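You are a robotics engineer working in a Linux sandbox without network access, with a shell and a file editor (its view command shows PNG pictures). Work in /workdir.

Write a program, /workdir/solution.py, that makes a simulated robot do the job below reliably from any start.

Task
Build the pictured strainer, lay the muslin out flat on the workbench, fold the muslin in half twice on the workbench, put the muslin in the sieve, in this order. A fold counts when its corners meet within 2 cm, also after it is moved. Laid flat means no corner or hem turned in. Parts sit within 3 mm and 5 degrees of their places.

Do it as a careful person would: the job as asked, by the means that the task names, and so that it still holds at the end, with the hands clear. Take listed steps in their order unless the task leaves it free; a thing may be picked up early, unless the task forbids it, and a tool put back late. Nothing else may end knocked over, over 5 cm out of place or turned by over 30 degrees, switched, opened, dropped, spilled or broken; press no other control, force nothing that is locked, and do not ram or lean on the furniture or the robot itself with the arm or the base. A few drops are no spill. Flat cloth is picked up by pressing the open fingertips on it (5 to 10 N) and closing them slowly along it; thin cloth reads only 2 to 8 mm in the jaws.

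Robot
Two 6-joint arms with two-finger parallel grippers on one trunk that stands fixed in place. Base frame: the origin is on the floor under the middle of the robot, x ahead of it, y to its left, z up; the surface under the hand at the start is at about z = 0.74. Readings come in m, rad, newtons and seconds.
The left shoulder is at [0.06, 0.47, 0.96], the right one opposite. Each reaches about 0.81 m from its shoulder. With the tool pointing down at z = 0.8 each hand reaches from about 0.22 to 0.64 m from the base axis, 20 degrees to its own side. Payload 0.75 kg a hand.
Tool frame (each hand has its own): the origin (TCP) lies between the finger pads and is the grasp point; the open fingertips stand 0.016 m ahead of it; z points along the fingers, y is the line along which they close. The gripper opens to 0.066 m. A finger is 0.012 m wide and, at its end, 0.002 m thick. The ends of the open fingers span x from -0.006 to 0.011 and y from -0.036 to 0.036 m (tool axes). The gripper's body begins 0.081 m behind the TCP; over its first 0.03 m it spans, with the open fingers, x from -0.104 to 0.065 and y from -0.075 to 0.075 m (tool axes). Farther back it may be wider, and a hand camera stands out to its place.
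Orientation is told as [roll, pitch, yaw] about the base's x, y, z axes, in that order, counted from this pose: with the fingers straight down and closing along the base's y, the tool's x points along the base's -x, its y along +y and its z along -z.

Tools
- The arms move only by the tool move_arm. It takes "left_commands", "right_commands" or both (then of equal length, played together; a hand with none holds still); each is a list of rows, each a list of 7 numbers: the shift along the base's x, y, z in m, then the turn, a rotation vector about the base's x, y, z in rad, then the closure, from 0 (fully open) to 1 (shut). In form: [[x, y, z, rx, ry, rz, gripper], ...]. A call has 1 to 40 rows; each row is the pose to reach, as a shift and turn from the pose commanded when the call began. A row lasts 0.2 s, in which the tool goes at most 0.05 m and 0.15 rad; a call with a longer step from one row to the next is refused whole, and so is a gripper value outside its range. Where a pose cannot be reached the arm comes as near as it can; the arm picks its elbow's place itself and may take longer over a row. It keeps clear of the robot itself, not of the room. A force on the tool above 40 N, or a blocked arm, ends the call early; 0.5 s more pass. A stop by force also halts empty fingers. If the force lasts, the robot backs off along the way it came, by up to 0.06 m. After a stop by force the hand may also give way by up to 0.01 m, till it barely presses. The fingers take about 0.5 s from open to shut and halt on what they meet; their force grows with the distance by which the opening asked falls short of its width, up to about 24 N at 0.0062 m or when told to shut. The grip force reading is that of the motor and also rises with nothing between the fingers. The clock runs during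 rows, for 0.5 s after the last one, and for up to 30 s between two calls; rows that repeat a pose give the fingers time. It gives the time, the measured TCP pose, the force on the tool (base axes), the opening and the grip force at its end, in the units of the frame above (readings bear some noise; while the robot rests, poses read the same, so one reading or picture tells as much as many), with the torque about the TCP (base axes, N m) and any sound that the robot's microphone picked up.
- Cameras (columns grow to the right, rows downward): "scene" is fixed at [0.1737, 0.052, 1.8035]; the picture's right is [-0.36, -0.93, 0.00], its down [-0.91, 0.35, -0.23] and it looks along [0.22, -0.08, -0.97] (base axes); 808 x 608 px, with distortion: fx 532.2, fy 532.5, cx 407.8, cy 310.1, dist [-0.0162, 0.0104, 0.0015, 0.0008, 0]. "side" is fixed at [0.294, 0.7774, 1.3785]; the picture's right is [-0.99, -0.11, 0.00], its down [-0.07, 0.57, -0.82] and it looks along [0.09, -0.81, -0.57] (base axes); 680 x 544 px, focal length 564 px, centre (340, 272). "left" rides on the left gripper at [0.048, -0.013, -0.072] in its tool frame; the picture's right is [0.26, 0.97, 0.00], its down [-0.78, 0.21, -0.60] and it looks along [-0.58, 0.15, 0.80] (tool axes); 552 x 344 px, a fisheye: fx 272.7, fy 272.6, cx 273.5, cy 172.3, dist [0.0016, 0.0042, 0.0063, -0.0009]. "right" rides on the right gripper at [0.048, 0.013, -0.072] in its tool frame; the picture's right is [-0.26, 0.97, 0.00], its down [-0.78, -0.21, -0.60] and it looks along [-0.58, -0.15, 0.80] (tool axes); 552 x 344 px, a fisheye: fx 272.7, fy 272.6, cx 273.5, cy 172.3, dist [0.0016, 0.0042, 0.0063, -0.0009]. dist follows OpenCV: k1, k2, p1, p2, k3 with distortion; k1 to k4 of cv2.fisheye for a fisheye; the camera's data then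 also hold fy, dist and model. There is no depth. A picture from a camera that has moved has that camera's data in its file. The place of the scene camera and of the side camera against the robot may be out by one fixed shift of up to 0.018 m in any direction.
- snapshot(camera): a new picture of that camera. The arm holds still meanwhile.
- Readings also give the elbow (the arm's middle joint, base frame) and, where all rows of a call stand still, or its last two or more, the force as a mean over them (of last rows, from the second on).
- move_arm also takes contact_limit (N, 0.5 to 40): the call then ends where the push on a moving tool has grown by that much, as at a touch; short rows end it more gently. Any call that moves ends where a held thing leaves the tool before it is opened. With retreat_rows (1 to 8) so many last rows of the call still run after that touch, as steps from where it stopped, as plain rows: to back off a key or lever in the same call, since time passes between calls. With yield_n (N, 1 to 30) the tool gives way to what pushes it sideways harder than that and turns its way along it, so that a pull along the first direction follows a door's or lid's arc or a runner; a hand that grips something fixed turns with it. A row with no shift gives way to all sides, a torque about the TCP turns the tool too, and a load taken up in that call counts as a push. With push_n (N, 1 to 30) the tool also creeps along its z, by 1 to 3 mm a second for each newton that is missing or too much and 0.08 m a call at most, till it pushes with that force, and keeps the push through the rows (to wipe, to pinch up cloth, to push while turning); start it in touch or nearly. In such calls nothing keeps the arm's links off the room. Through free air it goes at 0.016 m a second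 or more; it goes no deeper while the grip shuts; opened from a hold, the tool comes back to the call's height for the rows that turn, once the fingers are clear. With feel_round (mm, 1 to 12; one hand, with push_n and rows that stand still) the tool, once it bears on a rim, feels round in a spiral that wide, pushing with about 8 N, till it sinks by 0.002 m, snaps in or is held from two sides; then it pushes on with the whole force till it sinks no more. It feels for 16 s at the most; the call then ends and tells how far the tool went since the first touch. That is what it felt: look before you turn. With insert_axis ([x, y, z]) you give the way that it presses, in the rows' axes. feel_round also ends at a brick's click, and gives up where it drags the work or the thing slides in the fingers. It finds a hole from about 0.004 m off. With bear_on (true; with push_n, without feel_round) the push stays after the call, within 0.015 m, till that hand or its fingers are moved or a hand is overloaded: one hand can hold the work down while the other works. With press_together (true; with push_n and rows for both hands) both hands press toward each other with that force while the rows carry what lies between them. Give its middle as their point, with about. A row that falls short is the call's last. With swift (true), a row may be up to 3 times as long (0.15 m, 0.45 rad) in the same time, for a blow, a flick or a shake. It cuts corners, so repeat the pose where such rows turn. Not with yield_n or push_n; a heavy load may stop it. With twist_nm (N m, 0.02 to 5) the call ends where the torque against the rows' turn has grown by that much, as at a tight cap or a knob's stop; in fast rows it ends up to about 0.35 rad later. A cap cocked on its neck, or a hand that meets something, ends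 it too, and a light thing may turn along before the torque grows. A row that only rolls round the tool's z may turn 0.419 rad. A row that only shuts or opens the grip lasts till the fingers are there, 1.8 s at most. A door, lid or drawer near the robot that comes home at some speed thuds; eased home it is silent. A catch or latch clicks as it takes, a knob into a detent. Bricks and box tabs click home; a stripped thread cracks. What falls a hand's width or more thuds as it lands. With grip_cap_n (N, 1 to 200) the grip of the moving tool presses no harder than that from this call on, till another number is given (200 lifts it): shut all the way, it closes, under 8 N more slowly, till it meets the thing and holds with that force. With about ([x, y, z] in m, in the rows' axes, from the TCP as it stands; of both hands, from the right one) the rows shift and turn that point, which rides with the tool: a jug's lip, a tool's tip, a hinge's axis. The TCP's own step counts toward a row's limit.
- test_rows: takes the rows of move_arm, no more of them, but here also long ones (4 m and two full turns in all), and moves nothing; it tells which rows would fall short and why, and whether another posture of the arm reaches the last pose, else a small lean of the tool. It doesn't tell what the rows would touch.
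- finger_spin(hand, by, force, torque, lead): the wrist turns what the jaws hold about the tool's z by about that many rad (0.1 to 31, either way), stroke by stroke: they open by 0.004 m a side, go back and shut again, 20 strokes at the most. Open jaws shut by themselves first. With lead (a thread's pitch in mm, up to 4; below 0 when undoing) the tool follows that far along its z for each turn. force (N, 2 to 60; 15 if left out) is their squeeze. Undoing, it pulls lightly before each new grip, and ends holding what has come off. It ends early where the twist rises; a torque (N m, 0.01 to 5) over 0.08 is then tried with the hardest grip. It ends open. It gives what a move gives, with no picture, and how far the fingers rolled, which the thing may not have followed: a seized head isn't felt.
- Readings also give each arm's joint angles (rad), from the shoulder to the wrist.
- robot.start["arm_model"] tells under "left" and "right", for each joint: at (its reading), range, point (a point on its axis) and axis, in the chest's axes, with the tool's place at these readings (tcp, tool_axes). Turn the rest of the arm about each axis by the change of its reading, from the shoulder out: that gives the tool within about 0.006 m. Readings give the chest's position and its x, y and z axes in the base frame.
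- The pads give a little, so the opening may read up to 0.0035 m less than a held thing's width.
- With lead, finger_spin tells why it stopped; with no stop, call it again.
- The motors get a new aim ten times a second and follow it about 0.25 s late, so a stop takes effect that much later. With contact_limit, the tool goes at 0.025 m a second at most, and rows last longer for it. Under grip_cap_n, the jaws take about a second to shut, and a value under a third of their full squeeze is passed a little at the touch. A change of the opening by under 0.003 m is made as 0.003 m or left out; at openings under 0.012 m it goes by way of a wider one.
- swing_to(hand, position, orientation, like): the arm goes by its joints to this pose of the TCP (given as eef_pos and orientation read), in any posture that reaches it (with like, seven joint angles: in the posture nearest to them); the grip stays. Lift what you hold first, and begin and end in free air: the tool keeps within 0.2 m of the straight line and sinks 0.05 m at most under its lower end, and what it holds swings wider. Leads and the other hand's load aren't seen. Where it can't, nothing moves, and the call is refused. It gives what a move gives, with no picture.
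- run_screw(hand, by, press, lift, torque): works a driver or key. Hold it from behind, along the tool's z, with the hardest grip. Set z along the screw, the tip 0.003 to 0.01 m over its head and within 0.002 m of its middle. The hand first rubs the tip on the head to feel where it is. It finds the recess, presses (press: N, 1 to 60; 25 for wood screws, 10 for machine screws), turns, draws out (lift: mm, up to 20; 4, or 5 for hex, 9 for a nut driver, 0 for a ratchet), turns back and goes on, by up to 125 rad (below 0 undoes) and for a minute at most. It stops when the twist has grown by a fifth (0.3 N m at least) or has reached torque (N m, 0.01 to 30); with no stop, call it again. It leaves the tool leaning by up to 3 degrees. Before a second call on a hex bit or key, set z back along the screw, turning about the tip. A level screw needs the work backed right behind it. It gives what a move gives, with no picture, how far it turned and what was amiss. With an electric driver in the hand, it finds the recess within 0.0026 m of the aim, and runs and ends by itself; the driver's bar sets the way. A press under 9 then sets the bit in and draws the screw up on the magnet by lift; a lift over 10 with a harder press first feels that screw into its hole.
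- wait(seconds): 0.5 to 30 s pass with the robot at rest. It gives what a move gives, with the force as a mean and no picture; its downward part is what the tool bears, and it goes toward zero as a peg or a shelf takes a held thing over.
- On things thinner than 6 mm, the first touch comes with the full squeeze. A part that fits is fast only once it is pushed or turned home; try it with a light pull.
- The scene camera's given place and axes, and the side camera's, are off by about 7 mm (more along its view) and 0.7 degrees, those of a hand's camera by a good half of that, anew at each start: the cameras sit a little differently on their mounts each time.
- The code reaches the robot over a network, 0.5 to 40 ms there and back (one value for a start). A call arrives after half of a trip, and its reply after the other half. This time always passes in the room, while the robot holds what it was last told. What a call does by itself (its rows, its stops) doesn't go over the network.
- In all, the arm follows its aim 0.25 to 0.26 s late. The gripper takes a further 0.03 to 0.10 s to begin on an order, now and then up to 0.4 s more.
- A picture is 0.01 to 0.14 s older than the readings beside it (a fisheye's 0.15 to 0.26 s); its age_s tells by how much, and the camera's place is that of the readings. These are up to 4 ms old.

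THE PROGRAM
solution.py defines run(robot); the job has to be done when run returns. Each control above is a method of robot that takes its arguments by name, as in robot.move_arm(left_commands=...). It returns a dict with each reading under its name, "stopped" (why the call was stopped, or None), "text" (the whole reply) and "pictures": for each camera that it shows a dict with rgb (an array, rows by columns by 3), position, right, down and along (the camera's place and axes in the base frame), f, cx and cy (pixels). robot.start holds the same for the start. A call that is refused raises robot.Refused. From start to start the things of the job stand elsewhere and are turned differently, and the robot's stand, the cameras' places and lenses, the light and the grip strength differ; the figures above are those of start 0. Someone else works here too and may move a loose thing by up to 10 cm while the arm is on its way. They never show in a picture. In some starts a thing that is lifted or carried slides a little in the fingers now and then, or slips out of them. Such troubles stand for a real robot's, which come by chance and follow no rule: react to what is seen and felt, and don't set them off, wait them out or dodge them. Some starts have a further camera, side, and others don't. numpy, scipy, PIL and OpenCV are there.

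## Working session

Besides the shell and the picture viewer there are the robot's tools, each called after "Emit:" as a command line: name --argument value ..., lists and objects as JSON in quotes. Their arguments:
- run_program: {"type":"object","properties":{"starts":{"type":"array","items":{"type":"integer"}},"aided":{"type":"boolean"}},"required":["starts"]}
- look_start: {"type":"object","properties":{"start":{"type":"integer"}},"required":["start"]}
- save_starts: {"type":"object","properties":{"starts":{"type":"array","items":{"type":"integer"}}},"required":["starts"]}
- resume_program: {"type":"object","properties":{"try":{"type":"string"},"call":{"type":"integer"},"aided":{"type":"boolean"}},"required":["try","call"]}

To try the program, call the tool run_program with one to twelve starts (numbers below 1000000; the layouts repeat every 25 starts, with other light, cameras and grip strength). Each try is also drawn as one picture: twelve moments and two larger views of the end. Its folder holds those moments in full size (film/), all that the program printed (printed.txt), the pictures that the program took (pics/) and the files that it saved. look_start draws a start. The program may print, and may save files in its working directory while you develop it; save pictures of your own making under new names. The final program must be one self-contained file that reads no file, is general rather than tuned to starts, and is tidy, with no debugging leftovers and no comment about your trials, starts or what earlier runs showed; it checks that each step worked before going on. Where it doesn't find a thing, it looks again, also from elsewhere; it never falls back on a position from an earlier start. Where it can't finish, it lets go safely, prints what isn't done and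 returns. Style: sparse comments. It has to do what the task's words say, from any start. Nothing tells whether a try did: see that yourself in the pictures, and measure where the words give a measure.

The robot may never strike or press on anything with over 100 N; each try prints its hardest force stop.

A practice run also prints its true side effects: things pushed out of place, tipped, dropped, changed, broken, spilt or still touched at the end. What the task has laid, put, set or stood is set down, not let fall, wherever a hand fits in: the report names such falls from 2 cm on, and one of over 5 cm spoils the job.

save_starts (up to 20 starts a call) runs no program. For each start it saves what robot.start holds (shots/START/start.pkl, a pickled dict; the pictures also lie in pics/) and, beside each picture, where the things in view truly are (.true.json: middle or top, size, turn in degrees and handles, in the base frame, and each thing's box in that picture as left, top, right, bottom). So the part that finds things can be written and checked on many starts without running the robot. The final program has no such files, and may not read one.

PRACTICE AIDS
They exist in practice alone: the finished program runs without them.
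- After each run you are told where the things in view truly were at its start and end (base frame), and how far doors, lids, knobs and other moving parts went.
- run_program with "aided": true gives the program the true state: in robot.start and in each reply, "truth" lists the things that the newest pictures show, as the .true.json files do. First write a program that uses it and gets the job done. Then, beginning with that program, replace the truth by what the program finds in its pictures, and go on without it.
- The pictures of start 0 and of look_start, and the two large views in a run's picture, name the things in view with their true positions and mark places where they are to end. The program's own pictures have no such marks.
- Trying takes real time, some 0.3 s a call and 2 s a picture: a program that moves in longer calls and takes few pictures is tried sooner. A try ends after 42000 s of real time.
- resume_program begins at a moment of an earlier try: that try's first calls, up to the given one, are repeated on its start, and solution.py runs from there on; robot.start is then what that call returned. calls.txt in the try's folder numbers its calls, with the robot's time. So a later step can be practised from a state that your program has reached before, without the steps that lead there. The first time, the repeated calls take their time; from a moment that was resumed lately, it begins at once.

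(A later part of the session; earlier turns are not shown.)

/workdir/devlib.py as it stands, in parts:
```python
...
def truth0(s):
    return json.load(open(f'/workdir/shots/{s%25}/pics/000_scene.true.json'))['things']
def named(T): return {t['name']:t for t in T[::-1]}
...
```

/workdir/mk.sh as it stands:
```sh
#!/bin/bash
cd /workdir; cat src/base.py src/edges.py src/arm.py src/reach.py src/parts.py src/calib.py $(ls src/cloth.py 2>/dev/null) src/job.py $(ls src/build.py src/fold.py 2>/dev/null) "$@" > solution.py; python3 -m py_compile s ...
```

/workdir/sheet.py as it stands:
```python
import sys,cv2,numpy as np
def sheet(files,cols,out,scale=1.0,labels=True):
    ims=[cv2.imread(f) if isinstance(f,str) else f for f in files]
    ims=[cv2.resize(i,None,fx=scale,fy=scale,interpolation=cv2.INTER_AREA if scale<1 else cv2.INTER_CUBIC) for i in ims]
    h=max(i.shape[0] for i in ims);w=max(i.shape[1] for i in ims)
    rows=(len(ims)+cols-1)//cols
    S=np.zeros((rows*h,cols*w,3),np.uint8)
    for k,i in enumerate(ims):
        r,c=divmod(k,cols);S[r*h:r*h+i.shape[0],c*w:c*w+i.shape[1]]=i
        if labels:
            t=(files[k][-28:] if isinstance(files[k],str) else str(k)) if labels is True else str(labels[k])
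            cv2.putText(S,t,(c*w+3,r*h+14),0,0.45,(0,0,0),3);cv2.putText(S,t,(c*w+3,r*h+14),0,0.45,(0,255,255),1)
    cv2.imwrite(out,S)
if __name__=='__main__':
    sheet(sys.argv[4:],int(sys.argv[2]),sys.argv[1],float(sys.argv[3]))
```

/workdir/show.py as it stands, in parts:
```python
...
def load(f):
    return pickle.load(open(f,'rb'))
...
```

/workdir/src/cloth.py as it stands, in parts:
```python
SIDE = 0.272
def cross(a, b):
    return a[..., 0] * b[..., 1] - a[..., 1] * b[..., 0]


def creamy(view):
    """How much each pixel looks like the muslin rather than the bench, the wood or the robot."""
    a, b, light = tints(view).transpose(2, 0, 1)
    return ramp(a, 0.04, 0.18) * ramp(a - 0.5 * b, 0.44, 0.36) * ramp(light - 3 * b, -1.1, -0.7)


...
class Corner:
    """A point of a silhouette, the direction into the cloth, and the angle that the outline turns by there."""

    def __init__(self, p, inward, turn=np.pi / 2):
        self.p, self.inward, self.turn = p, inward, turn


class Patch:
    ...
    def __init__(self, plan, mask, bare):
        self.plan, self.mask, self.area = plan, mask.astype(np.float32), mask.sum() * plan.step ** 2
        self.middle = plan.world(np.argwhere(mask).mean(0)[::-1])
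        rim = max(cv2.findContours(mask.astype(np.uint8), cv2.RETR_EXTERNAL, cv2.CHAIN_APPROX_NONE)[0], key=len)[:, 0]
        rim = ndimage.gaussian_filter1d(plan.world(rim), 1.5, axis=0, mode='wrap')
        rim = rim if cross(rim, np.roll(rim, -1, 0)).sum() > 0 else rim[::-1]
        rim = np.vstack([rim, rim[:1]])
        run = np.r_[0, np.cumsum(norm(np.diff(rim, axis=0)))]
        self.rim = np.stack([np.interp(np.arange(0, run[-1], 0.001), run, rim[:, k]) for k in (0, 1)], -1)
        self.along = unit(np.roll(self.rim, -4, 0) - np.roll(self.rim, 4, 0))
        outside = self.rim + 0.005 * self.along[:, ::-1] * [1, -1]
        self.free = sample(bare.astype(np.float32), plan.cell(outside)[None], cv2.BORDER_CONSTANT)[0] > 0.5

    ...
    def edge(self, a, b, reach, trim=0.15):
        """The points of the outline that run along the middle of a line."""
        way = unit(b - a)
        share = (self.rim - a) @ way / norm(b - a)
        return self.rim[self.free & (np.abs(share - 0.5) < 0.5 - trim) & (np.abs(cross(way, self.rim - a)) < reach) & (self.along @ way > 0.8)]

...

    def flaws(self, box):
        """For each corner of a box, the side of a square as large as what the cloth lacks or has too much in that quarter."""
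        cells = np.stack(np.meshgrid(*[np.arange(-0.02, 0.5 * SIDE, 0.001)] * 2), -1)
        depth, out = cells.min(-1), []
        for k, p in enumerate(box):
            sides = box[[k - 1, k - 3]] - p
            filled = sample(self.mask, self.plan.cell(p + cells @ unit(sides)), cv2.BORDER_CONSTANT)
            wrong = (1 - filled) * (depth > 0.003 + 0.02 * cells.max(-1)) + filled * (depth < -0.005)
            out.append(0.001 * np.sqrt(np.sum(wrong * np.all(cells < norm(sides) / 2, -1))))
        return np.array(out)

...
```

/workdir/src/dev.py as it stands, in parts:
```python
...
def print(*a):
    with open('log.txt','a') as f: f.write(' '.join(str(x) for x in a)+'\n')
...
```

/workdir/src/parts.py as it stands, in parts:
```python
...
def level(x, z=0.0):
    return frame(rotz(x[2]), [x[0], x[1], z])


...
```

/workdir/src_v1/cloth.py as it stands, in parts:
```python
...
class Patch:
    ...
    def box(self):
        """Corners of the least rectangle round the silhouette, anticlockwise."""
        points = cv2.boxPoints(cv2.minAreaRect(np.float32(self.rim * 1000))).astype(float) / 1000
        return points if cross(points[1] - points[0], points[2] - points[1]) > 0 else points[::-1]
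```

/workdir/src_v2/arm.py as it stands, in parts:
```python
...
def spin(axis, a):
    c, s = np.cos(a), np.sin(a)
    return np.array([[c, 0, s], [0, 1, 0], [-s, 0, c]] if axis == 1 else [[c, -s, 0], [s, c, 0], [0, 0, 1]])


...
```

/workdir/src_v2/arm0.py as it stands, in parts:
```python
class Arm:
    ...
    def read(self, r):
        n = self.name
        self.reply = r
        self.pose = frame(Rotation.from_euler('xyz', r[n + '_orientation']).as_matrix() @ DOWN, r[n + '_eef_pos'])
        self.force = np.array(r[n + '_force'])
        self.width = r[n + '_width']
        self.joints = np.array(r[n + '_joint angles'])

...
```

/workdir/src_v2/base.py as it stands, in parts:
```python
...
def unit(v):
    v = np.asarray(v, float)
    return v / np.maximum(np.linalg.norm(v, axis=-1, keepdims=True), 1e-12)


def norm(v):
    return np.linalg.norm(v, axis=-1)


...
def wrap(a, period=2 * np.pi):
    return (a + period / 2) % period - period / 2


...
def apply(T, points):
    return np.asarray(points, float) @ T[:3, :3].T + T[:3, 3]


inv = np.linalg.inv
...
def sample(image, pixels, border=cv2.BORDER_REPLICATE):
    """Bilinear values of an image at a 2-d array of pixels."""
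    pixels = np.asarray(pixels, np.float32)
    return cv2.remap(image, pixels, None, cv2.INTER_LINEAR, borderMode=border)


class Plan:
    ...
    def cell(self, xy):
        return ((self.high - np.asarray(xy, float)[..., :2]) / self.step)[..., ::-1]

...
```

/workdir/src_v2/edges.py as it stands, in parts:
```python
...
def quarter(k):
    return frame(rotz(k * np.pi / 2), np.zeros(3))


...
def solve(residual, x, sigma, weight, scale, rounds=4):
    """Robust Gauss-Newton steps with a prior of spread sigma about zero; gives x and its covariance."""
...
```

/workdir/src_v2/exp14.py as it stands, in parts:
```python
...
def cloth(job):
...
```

```bash
cd /workdir && grep -h -E "FOLD|END|half|carry" runs/02[45]_*/log.txt | sed -E 's/ +/ /g' | cut -c1-170; grep -l FOLD runs/02[45]_*/log.txt; python3 show.py 6 256 scene:flat,scene:half,scene:fold,scene:end runs/024_start2 runs/024_start5 runs/024_start14 runs/024_start11
```

```text
 half n 195 seen [ 0 -26 231 -10] true [ 21 14 231 -9] # 91
FOLD1 340 [10 31 35] [ 18 -10 1] [211 -7 16] [233 12 1] gaps [ 33 54 194 206 217 227] # 92
FOLD1 336 [ 10 -54 1] [ 22 -248 0] [254 -81 1] [ 257 -308 1] gaps [194 227 244 245 286 355] # 97
 half n 298 seen [ 6 -14 277 -11] true [ 20 -22 275 17] # 110
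FOLD1 354 [5 2 9] [21 31 7] [275 -13 1] [276 -2 9] gaps [ 14 33 257 258 271 271] # 111
 half n 200 seen [-20 -8 109 -7] true [-25 7 10 -13] # 119
FOLD2 384 [-23 -12 3] [-1 28 5] [ 6 10 22] [13 33 10] gaps [15 25 26 41 46 58] # 120
 SHORT 389.3 pinch<take<carry<cloth<_run_ left row 2: joint 2 at its end (1 i
 SHORT 390.0 pinch<take<carry<cloth<_run_ left row 1: joint 2 at its end (1 i
 SHORT 390.8 pinch<take<carry<cloth<_run_ left row 1: joint 2 at its end (1 i
 SHORT 391.5 pinch<take<carry<cloth<_run_ left row 1: joint 2 at its end (1 i
 SHORT 392.3 pinch<take<carry<cloth<_run_ left row 1: joint 2 at its end (1 i
 SHORT 393.0 pinch<take<carry<cloth<_run_ left row 1: joint 2 at its end (1 i
 SHORT 394.3 pinch<take<carry<cloth<_run_ left row 1: joint 2 at its end (1 i
 SHORT 395.5 pinch<take<carry<cloth<_run_ left row 1: joint 2 at its end (1 i
 SHORT 396.9 pinch<take<carry<cloth<_run_ left row 1: joint 2 at its end (1 i
 STOP 398.3 pinch<take<carry<cloth<_run_ in row 2 (left hand): the held thing left th
 SHORT 398.3 pinch<take<carry<cloth<_run_ left row 1: joint 2 at its end (1 i
 SHORT 399.6 pinch<take<carry<cloth<_run_ left row 1: joint 2 at its end (1 i
 SHORT 400.3 pinch<take<carry<cloth<_run_ left row 1: joint 2 at its end (1 i
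carry left [ 1. -0.1]
END 416 [229 292 20] [239 269 19] [246 298 18] [275 295 19] gaps [18 25 29 30 44 46] # 125
runs/025_start0/log.txt
runs/025_start11/log.txt
runs/025_start2/log.txtTraceback (most recent call last):
  File "/workdir/show.py", line 31, in <module>
    sheet(ims,cols,'/workdir/v/a.png',1.0,lab)
    ~~~~~^^^^^^^^^^^^^^^^^^^^^^^^^^^^^^^^^^^^^
  File "/workdir/sheet.py", line 5, in sheet
    h=max(i.shape[0] for i in ims);w=max(i.shape[1] for i in ims)
ValueError: max() iterable argument is empty
```

View /workdir/v/a.png

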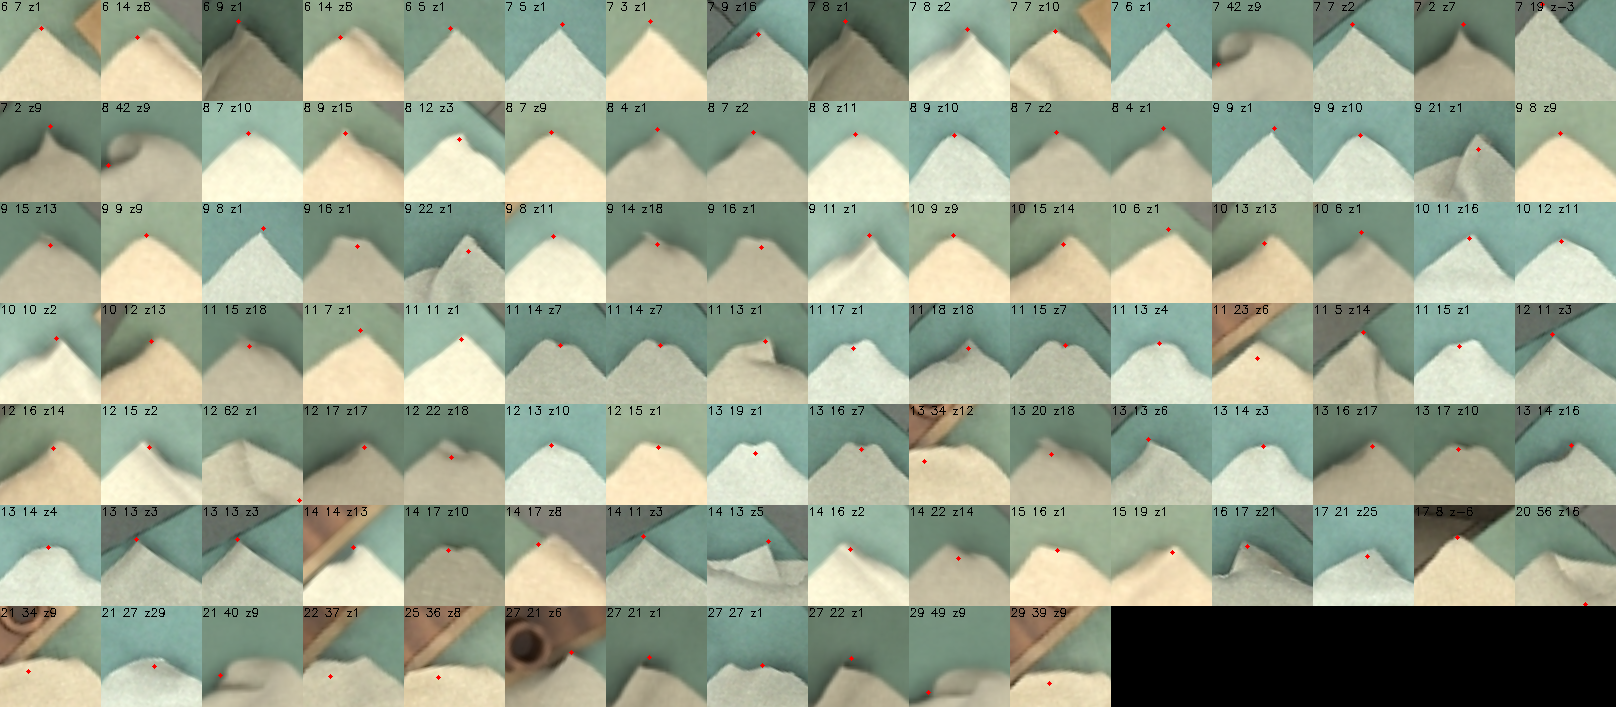

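```bash
cd /workdir && python3 show.py 5 300 scene:flat,scene:half,scene:fold,scene:end runs/025_start2 runs/025_start0 runs/025_start11
```

```text
(no output)
```

View /workdir/v/a.png

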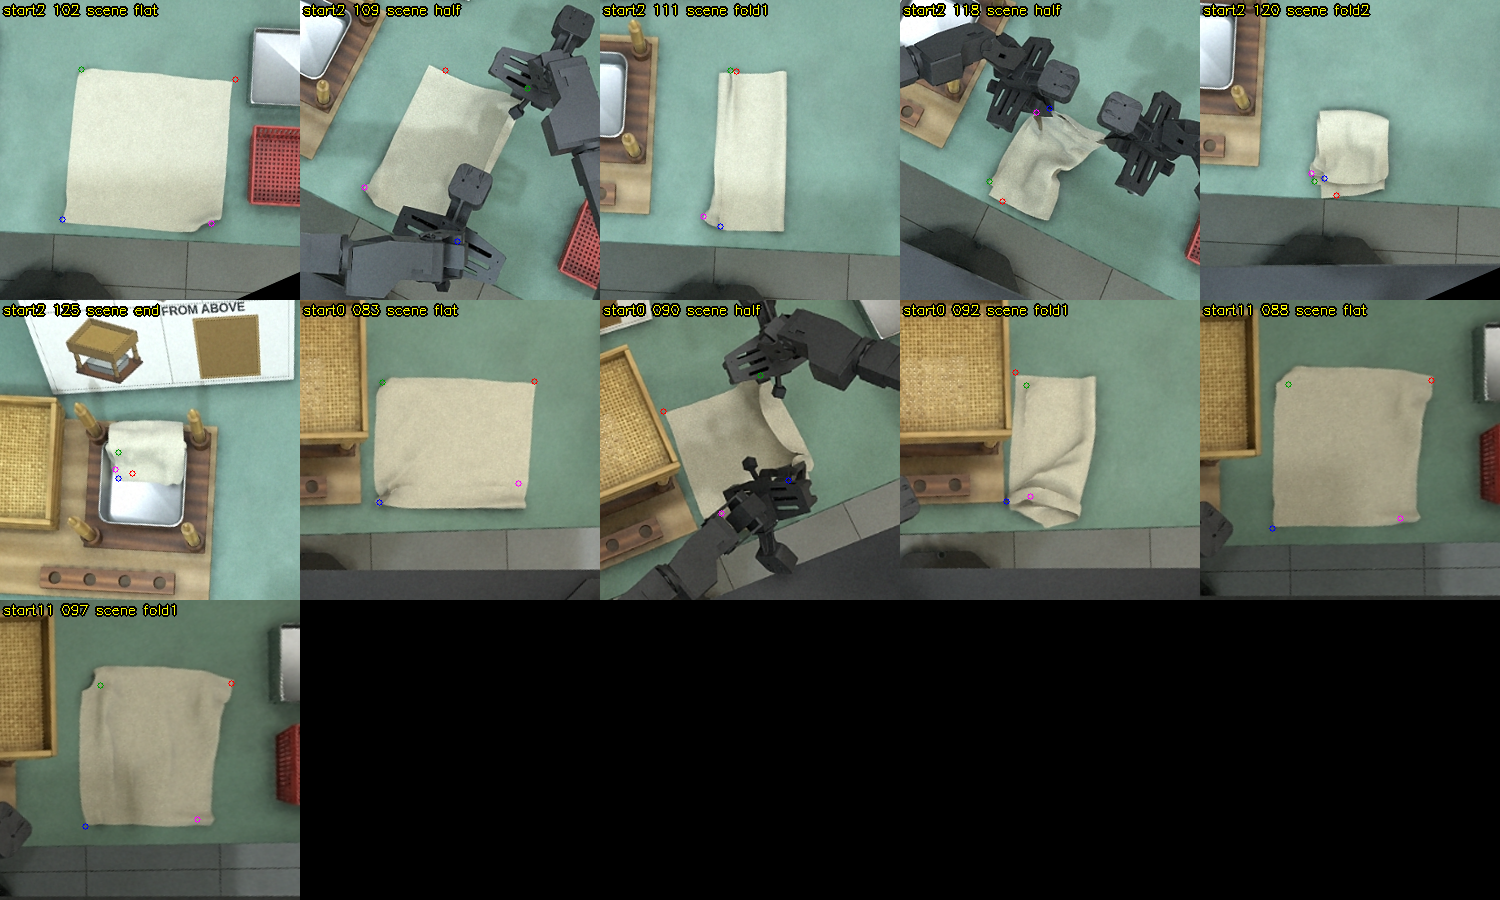

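```bash
cd /workdir && cat > t38.py <<'E'
from devlib import *
for s in range(25):
    st=pickle.load(open(f'shots/{s}/start.pkl','rb'));e=np.array(st['pictures']['scene']['position']);T=named(truth0(s));S=T['drip stand']
    M=level([*S['centre'][:2],wrap(np.radians(S['yaw']),np.pi/2)],0);l=apply(inv(M),e);k=(e[2]-.74)/(e[2]-.907)
    print(s,np.round(S['centre'][:2],2),round(wrap(S['yaw'],90)),e.round(2),'hide',round(l[1]+(-.105-l[1])*k,3),'L',round(norm(apply(M,[-.2,-.16,0])[:2]-[.06,.47]),2),end=' | ' if s%2==0 else '\n')
for s in (22,47,72,97): print(pickle.load(open(f'states/{s}.pkl','rb'))['scene'][:3,3],pickle.load(open(f'states/{s}.pkl','rb'))['stand'][:2,3])
E
python3 t38.py; sed -n 100,191p src/parts.py; sed -n 113,124p src/edges.py; sed -n 169,177p src/edges.py; grep -n "def peer" -A14 src/calib.py
```

```text
0 [0.48 0.03] 1 [0.17 0.05 1.8 ] hide -0.129 L 0.64 | 1 [ 0.54 -0.02] -5 [ 0.46 -0.13  2.18] hide -0.102 L 0.68
2 [0.54 0.23] -3 [0.24 0.02 1.78] hide -0.083 L 0.48 | 3 [0.55 0.01] 0 [ 0.76 -0.14  1.77] hide -0.096 L 0.68
4 [0.49 0.12] 3 [ 0.33 -0.13  1.78] hide -0.078 L 0.57 | 5 [0.5  0.17] -1 [0.24 0.36 1.76] hide -0.162 L 0.51
6 [0.49 0.  ] 4 [-0.05 -0.06  2.09] hide -0.116 L 0.69 | 7 [0.5  0.03] 2 [ 0.15 -0.08  1.79] hide -0.106 L 0.65
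8 [0.5  0.04] -3 [ 0.27 -0.22  1.78] hide -0.074 L 0.63 | 9 [ 0.48 -0.03] -5 [-0.03 -0.06  2.1 ] hide -0.109 L 0.67
10 [0.47 0.11] 2 [ 0.42 -0.67  1.43] hide 0.107 L 0.57 | 11 [0.5  0.19] 1 [0.29 0.51 1.76] hide -0.189 L 0.51
12 [ 0.5 -0. ] -4 [ 0.02 -0.04  2.15] hide -0.11 L 0.66 | 13 [0.47 0.14] 6 [ 0.29 -0.14  1.78] hide -0.075 L 0.56
14 [0.5 0.2] 0 [0.26 0.4  1.79] hide -0.163 L 0.5 | 15 [ 0.5 -0. ] 3 [ 0.06 -0.06  1.78] hide -0.12 L 0.69
16 [0.49 0.21] 2 [0.03 0.4  2.12] hide -0.149 L 0.49 | 17 [0.49 0.13] 6 [0.52 0.16 1.8 ] hide -0.13 L 0.58
18 [0.47 0.07] 2 [0.08 0.01 2.13] hide -0.114 L 0.61 | 19 [0.48 0.05] 1 [-0.1  -0.07  2.07] hide -0.104 L 0.62
20 [0.5  0.18] -2 [ 0.17 -0.12  1.77] hide -0.065 L 0.5 | 21 [0.47 0.11] 3 [0.24 0.42 1.77] hide -0.188 L 0.57
22 [0.5  0.03] -6 [ 0.63 -0.02  1.81] hide -0.118 L 0.62 | 23 [0.5  0.15] 7 [ 0.17 -0.04  1.77] hide -0.097 L 0.56
24 [0.49 0.08] -1 [ 0.09 -0.01  1.78] hide -0.107 L 0.59 | [ 0.6328 -0.0171  1.8207] [0.4974 0.0217]
[0.0468 0.0949 1.7615] [0.4983 0.0232]
[ 0.0623 -0.0798  2.1476] [0.4979 0.023 ]
[0.0305 0.0411 2.1356] [0.4973 0.023 ]

def cover(view, points, mask=None):
    """Adds the hull of some points to a mask."""
    mask = np.zeros((view.h, view.w), np.uint8) if mask is None else mask
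    hull = cv2.convexHull(np.clip(view.project(points), -3000, 3000).astype(np.int32))
    cv2.fillConvexPoly(mask, hull, 1)
    cv2.polylines(mask, [hull], True, 1, 5)
    return mask


def leg_hull(T):
    return apply(T, np.vstack([circle(z * UP, LEG_RADIUS + 0.001, STEP, 12).points for z in (0, 0.06, LEG)]))


def settle_on(view, outline, T, sigma, grid, hidden=None, reaches=(4, 3, 2)):
    """Pose of an outline near T, and the share of its edges in view that agree. The search starts from a grid of nudges."""
    axes = [np.arange(-span, span + 1e-9, step) for span, step in grid]
    x = np.stack(np.meshgrid(*axes), -1).reshape(-1, 6)
    poses = np.tile(np.eye(4), (len(x), 1, 1))
    poses[:, :3, :3], poses[:, :3, 3] = rot(x[:, 3:]), x[:, :3]
    base = inv(view.pose) @ T
    best = x[np.argmax(sweep(view, base @ poses, outline[::2], hidden))]
    x, _, found = refine([(view, outline, hidden, lambda x: base @ nudge(x))], best, sigma, reaches)
    px, _, visible = trace(view, base @ nudge(x), outline)
    if hidden is not None:
        visible &= sample(hidden, px[None])[0] == 0
    return T @ nudge(x), len(found[0][0]) / max(visible.sum(), 0.25 * len(outline))


STAND_EDGES, BOARD_EDGES = stand_outline(), board_outline()


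def tints(view):
    """Redness, blueness and brightness of each pixel, counted from those of the green bench."""
    if not hasattr(view, 'tint'):
        log = np.log(cv2.GaussianBlur(view.rgb.astype(np.float32), (0, 0), 0.8) + 8)
        t = np.dstack([log[..., 0] - log[..., 1], log[..., 2] - log[..., 1], log[..., 1]])
        green = (t[..., 0] + t[..., 1] < -0.17) & (t[..., 0] < -0.05) & (t[..., 1] < 0.05) & (t[..., 2] > 4.0)
        view.tint = t - (np.median(t[green], 0) if green.sum() > 500 else np.float32([-0.2, -0.14, 5.0]))
    return view.tint


def ramp(value, low, high):
    return np.clip((value - low) / (high - low), 0, 1)


def disc_mean(image, inner, outer):
    n = int(outer / ROOM.step) + 1
    r = np.hypot(*np.mgrid[-n:n + 1, -n:n + 1]) * ROOM.step
    kernel = ((r >= inner) & (r <= outer)).astype(np.float32)
    return cv2.filter2D(image.astype(np.float32), -1, kernel / kernel.sum(), borderType=cv2.BORDER_CONSTANT)


def peak(score):
    return ROOM.world(np.unravel_index(np.argmax(score), score.shape)[::-1])


def locate(view, outline, guess, z, span, turn, hidden=None, step=0.003):
    """Level pose of an outline near a guess, and the share of its edges that were seen."""
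    shifts, turns = np.arange(-span, span + 1e-6, step), np.arange(-turn, turn + 1e-6, step * 10)
    grid = np.stack(np.meshgrid(shifts, shifts, turns), -1).reshape(-1, 3) + guess
    poses = np.tile(frame(np.eye(3), z * UP), (len(grid), 1, 1))
    poses[:, :3, :3], poses[:, :2, 3] = rot(grid[:, 2:] * UP), grid[:, :2]
    eye = inv(view.pose)
    best = grid[np.argmax(sweep(view, eye @ poses, outline[::3], hidden))]
    x, _, found = refine([(view, outline, hidden, lambda x: eye @ level(best + x, z))], np.zeros(3), [0.01, 0.01, 0.1], (3, 2, 2))
    return level(best + x, z), len(found[0][0]) / len(outline)


def upright(T):
    """The same square with its axes nearest to the robot's."""
    x = flat(T)
    return level([x[0], x[1], wrap(x[2], np.pi / 2)], T[2, 3])


def find_stand(view):
    a, b, _ = ROOM.draw(view, BOARD + 0.03, tints(view)).transpose(2, 0, 1)
    steel = ramp(a, 0.05, 0.1) * ramp(a, 0.3, 0.24) * ramp(b, -0.05, 0.02)
    wood = ramp(a, 0.24, 0.3) * ramp(b, -0.5, -0.35)
    guess = peak(disc_mean(steel, 0, 0.06) * disc_mean(wood, 0.085, 0.12))
    T, seen = locate(view, STAND_EDGES, [*guess, 0], BOARD, 0.021, np.pi / 4)
    return upright(T), seen


def find_sieve(view, z=BOARD):
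    a, b, _ = ROOM.draw(view, z + 0.035, tints(view)).transpose(2, 0, 1)
    straw = ramp(a, 0.22, 0.3) * ramp(b, -0.22, -0.32) * ramp(b, -0.85, -0.7)
    guess = peak(disc_mean(straw, 0, 0.11) - 0.5 * disc_mean(straw, 0.14, 0.16))
    T = level([*guess, 0], z)
    for span, turn in ((0.021, np.pi / 4), (0.012, 0.06)):
        T, seen = locate(view, sieve_outline(apply(inv(T), view.eye)), flat(T), z, span, turn, step=span / 7)
    return upright(T), seen
def solve(residual, x, sigma, weight, scale, rounds=4):
    """Robust Gauss-Newton steps with a prior of spread sigma about zero; gives x and its covariance."""
    x, prior = np.array(x, float), np.diag(1 / np.asarray(sigma, float) ** 2)
    for _ in range(rounds):
        r = residual(x)
        J = np.stack([(residual(x + d) - r) / 1e-6 for d in np.eye(len(x)) * 1e-6], -1)
        w = weight / (1 + (r / scale) ** 2) ** 2
        H = J.T @ (J * w[:, None]) + prior
        x -= np.linalg.solve(H, J.T @ (w * r) + prior @ x)
    return x, inv(H)


def fingers(view):
    """Mask of the black, colourless parts of the robot in a picture."""
    rgb = cv2.GaussianBlur(view.rgb, (0, 0), 1.0).astype(np.float32)
    top = rgb.max(-1)
    dark = ((top < 85) & (rgb[..., 0] - rgb[..., 2] < 4 + 0.12 * top)).astype(np.uint8)
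    labels, n = ndimage.label(cv2.morphologyEx(dark, cv2.MORPH_OPEN, np.ones((3, 3), np.uint8)))
    big = np.bincount(labels.ravel()) > 2500
    big[0] = False
    return cv2.dilate(big[labels].astype(np.uint8), np.ones((9, 9), np.uint8))
18:def peer(arm, eye, target, turn=0.0):
19-    """Pose whose camera, at eye or as near to it as the arm gets, has the target just beyond the fingertips."""
20-    eye = np.array(eye, float)
21-    for _ in range(30):
22-        R = rotz(arm.bearing(eye) + turn) @ DOWN
23-        gaze, want = R @ unit([-0.35, 0.1 * arm.side, 0.93]), unit(target - eye)
24-        R = rot(unit(np.cross(gaze, want)) * np.arccos(np.clip(gaze @ want, -1, 1))) @ R
25-        T = frame(R, eye - R @ arm.mount[:3, 3])
26-        if arm.reaches(T, 0.08):
27-            break
28-        eye[:2] -= 0.015 * toward(arm.bearing(eye))
29-    return T
30-
31-
32-def resect(view, outline, pose, span):
```

```bash
cd /workdir && cp -r src src_v3 && python3 - <<'E'
import re
s=open('src/cloth.py').read()
s=s.replace('''def creamy(view):''','''def turned(v, a):
    return v @ spin(2, a)[:2, :2].T


def creamy(view):''')
s=s.replace('''    """A point of a silhouette, the direction into the cloth, and the angle that the outline turns by there."""

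    def __init__(self, p, inward, turn=np.pi / 2):
        self.p, self.inward, self.turn = p, inward, turn
''','''    """A point of a silhouette, the direction into the cloth, and the angle that the outline turns by there."""

    def __init__(self, p, inward, turn=np.pi / 2):
        self.p, self.inward, self.turn = p, inward, turn
''')
s=s.replace('''        self.plan, self.mask, self.area = plan, mask.astype(np.float32), mask.sum() * plan.step ** 2
''','''        self.plan, self.mask, self.bare, self.area = plan, np.float32(mask), np.float32(bare * ~mask), mask.sum() * plan.step ** 2
''')
s=s.replace("sample(bare.astype(np.float32), plan.cell(outside)","sample(self.bare, plan.cell(outside)")
s=s.replace('''    def flaws(self, box):
        """For each corner of a box, the side of a square as large as what the cloth lacks or has too much in that quarter."""
        cells = np.stack(np.meshgrid(*[np.arange(-0.02, 0.5 * SIDE, 0.001)] * 2), -1)
''','''    def align(self, box, reach, turn=1e-4, sides=(0, 1, 2, 3)):
        """A box moved so that some of its sides lie on the outline."""
        rows, misses, middle = [np.zeros(3)], [0.0], box.mean(0)
        for k in sides:
            points, normal = self.edge(box[k], box[k - 3], reach, 0.07), turned(unit(box[k - 3] - box[k]), np.pi / 2)
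            rows += [[*normal, cross(p - middle, normal)] for p in points]
            misses += list((points - box[k]) @ normal)
        x, rows = np.zeros(3), np.array(rows)
        for scale in (reach, 0.005):
            x, _ = solve(lambda x: rows @ x - misses, x, [reach / 2, reach / 2, turn], np.full(len(rows), 2e4), scale)
        return middle + x[:2] + turned(box - middle, x[2])

    def flaws(self, box, reach=SIDE / 2):
        """For each corner of a box, the side of a square as large as what the cloth lacks or has too much near it."""
        cells = np.stack(np.meshgrid(*[np.arange(-0.02, reach, 0.001)] * 2), -1)
''')
s=s.replace('''            filled = sample(self.mask, self.plan.cell(p + cells @ unit(sides)), cv2.BORDER_CONSTANT)
            wrong = (1 - filled) * (depth''','''            filled, bare = (sample(layer, self.plan.cell(p + cells @ unit(sides))) for layer in (self.mask, self.bare))
            wrong = bare * (depth''')
open('src/cloth.py','w').write(s)
E
cat t36.py t37.py
```

```text
from devlib import *
import os
def trace_build(*a): pass
exec(open('src/build.py').read());exec(open('src/fold.py').read())
def folder(st):
    f=Folder.__new__(Folder);f.bench=st['board']@inv(BOARD_FROM_STAND);f.ahead,f.leftward=f.bench[:2,0],f.bench[:2,1]
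    f.plan=Plan(f.bench[:2,3]+[-.34,-.66],f.bench[:2,3]+[.28,-.02],.001);u,w=f.local(f.plan.grid()).transpose(2,0,1)
    f.zone=(u>f.NEAR)&(u<f.FAR)&(w<f.EDGE)&(w>f.END);return f
def state_of(run):
    p=f'runs/{run}/state.pkl'
    return pickle.load(open(p if os.path.exists(p) else f'states/{run.split("start")[1]}.pkl','rb'))
def corners_of(v,st):
    m=named(v.truth).get('muslin')
    if not m: return None,None
    c=apply(gauge(st),m['own_corners']);c[:,2]=np.array(m['own_corners'])[:,2];return c,m.get('lies_open')
def states(pats,tags=('state',)):
    for d in sorted(sum([glob.glob('runs/'+p) for p in pats],[])):
        run=d.split('/')[1];st=state_of(run);f=folder(st)
        for s in sorted(glob.glob(d+'/snap*.pkl')):
            k=int(s[-7:-4]);v=vw(run,k)
            if v.tag in tags: yield (run,k,f,v,*corners_of(v,st))
if __name__=='__main__':
    rows=[]
    for run,k,f,v,c,op in states(['025*','026*','027*']):
        if c is None or op<.86: continue
        p=f.patch(v,f.plan,f.zone,.003);quad,tips,lack,ok=f.flatness(p)
        for i in range(4):
            t=c[np.argmin(norm(c[:,:2]-quad[i]))];inw=tips[i].inward;g=np.mgrid[-.015:.055:.0007,-.035:.035:.0007]
            pts=quad[i]+g[0][...,None]*inw+g[1][...,None]*inw[::-1]*[-1,1];im=sample(v.rgb,v.project(at(pts,BENCH+.003)))[...,::-1].copy()
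            d=t[:2]-quad[i];cv2.circle(im,(int((cross(inw,d)+.035)/.0007),int((d@inw+.015)/.0007)),2,(0,0,255),-1)
            cv2.putText(im,'%d %d z%d'%(lack[i]*1000,norm(d)*1000,(t[2]-BENCH)*1000),(0,10),0,.38,(0,0,0));rows.append((lack[i],im))
    rows=[r for r in sorted(rows,key=lambda r:r[0]) if .006<r[0]<.03];print(len(rows));ims=[r[1] for r in rows][::max(1,round(len(rows)/128))][:144];ims+=[ims[0]*0]*(-len(ims)%16)
    cv2.imwrite('v/a.png',np.vstack([np.hstack(ims[i:i+16]) for i in range(0,len(ims),16)]))
from t36 import *
rows=[];tab=[]
for run,k,f,v,c,op in states(['025*','026*','027*']):
    if c is None or op<.7: continue
    p=f.patch(v,f.plan,f.zone,.003);q=p.square(f.leftward-f.ahead);fl=p.flaws(q)
    tab.append((op,round(p.area/SIDE**2,2),int(fl.max()*1000),int(norm(q-np.roll(q,1,0)).min()*1000)))
    for i in range(4):
        t=c[np.argmin(norm(c[:,:2]-q[i]))];rows.append((int(fl[i]*1000),int(norm(t[:2]-q[i]-.004*unit(q.mean(0)-q[i]))*1000)))
rows=sorted(set(rows))
for a in range(0,32,2): print(a,[t for f,t in rows if a<=f<a+2])
print(*[' '.join(map(str,t))+';' for t in sorted(set(tab)) if t[0]>.89])
```

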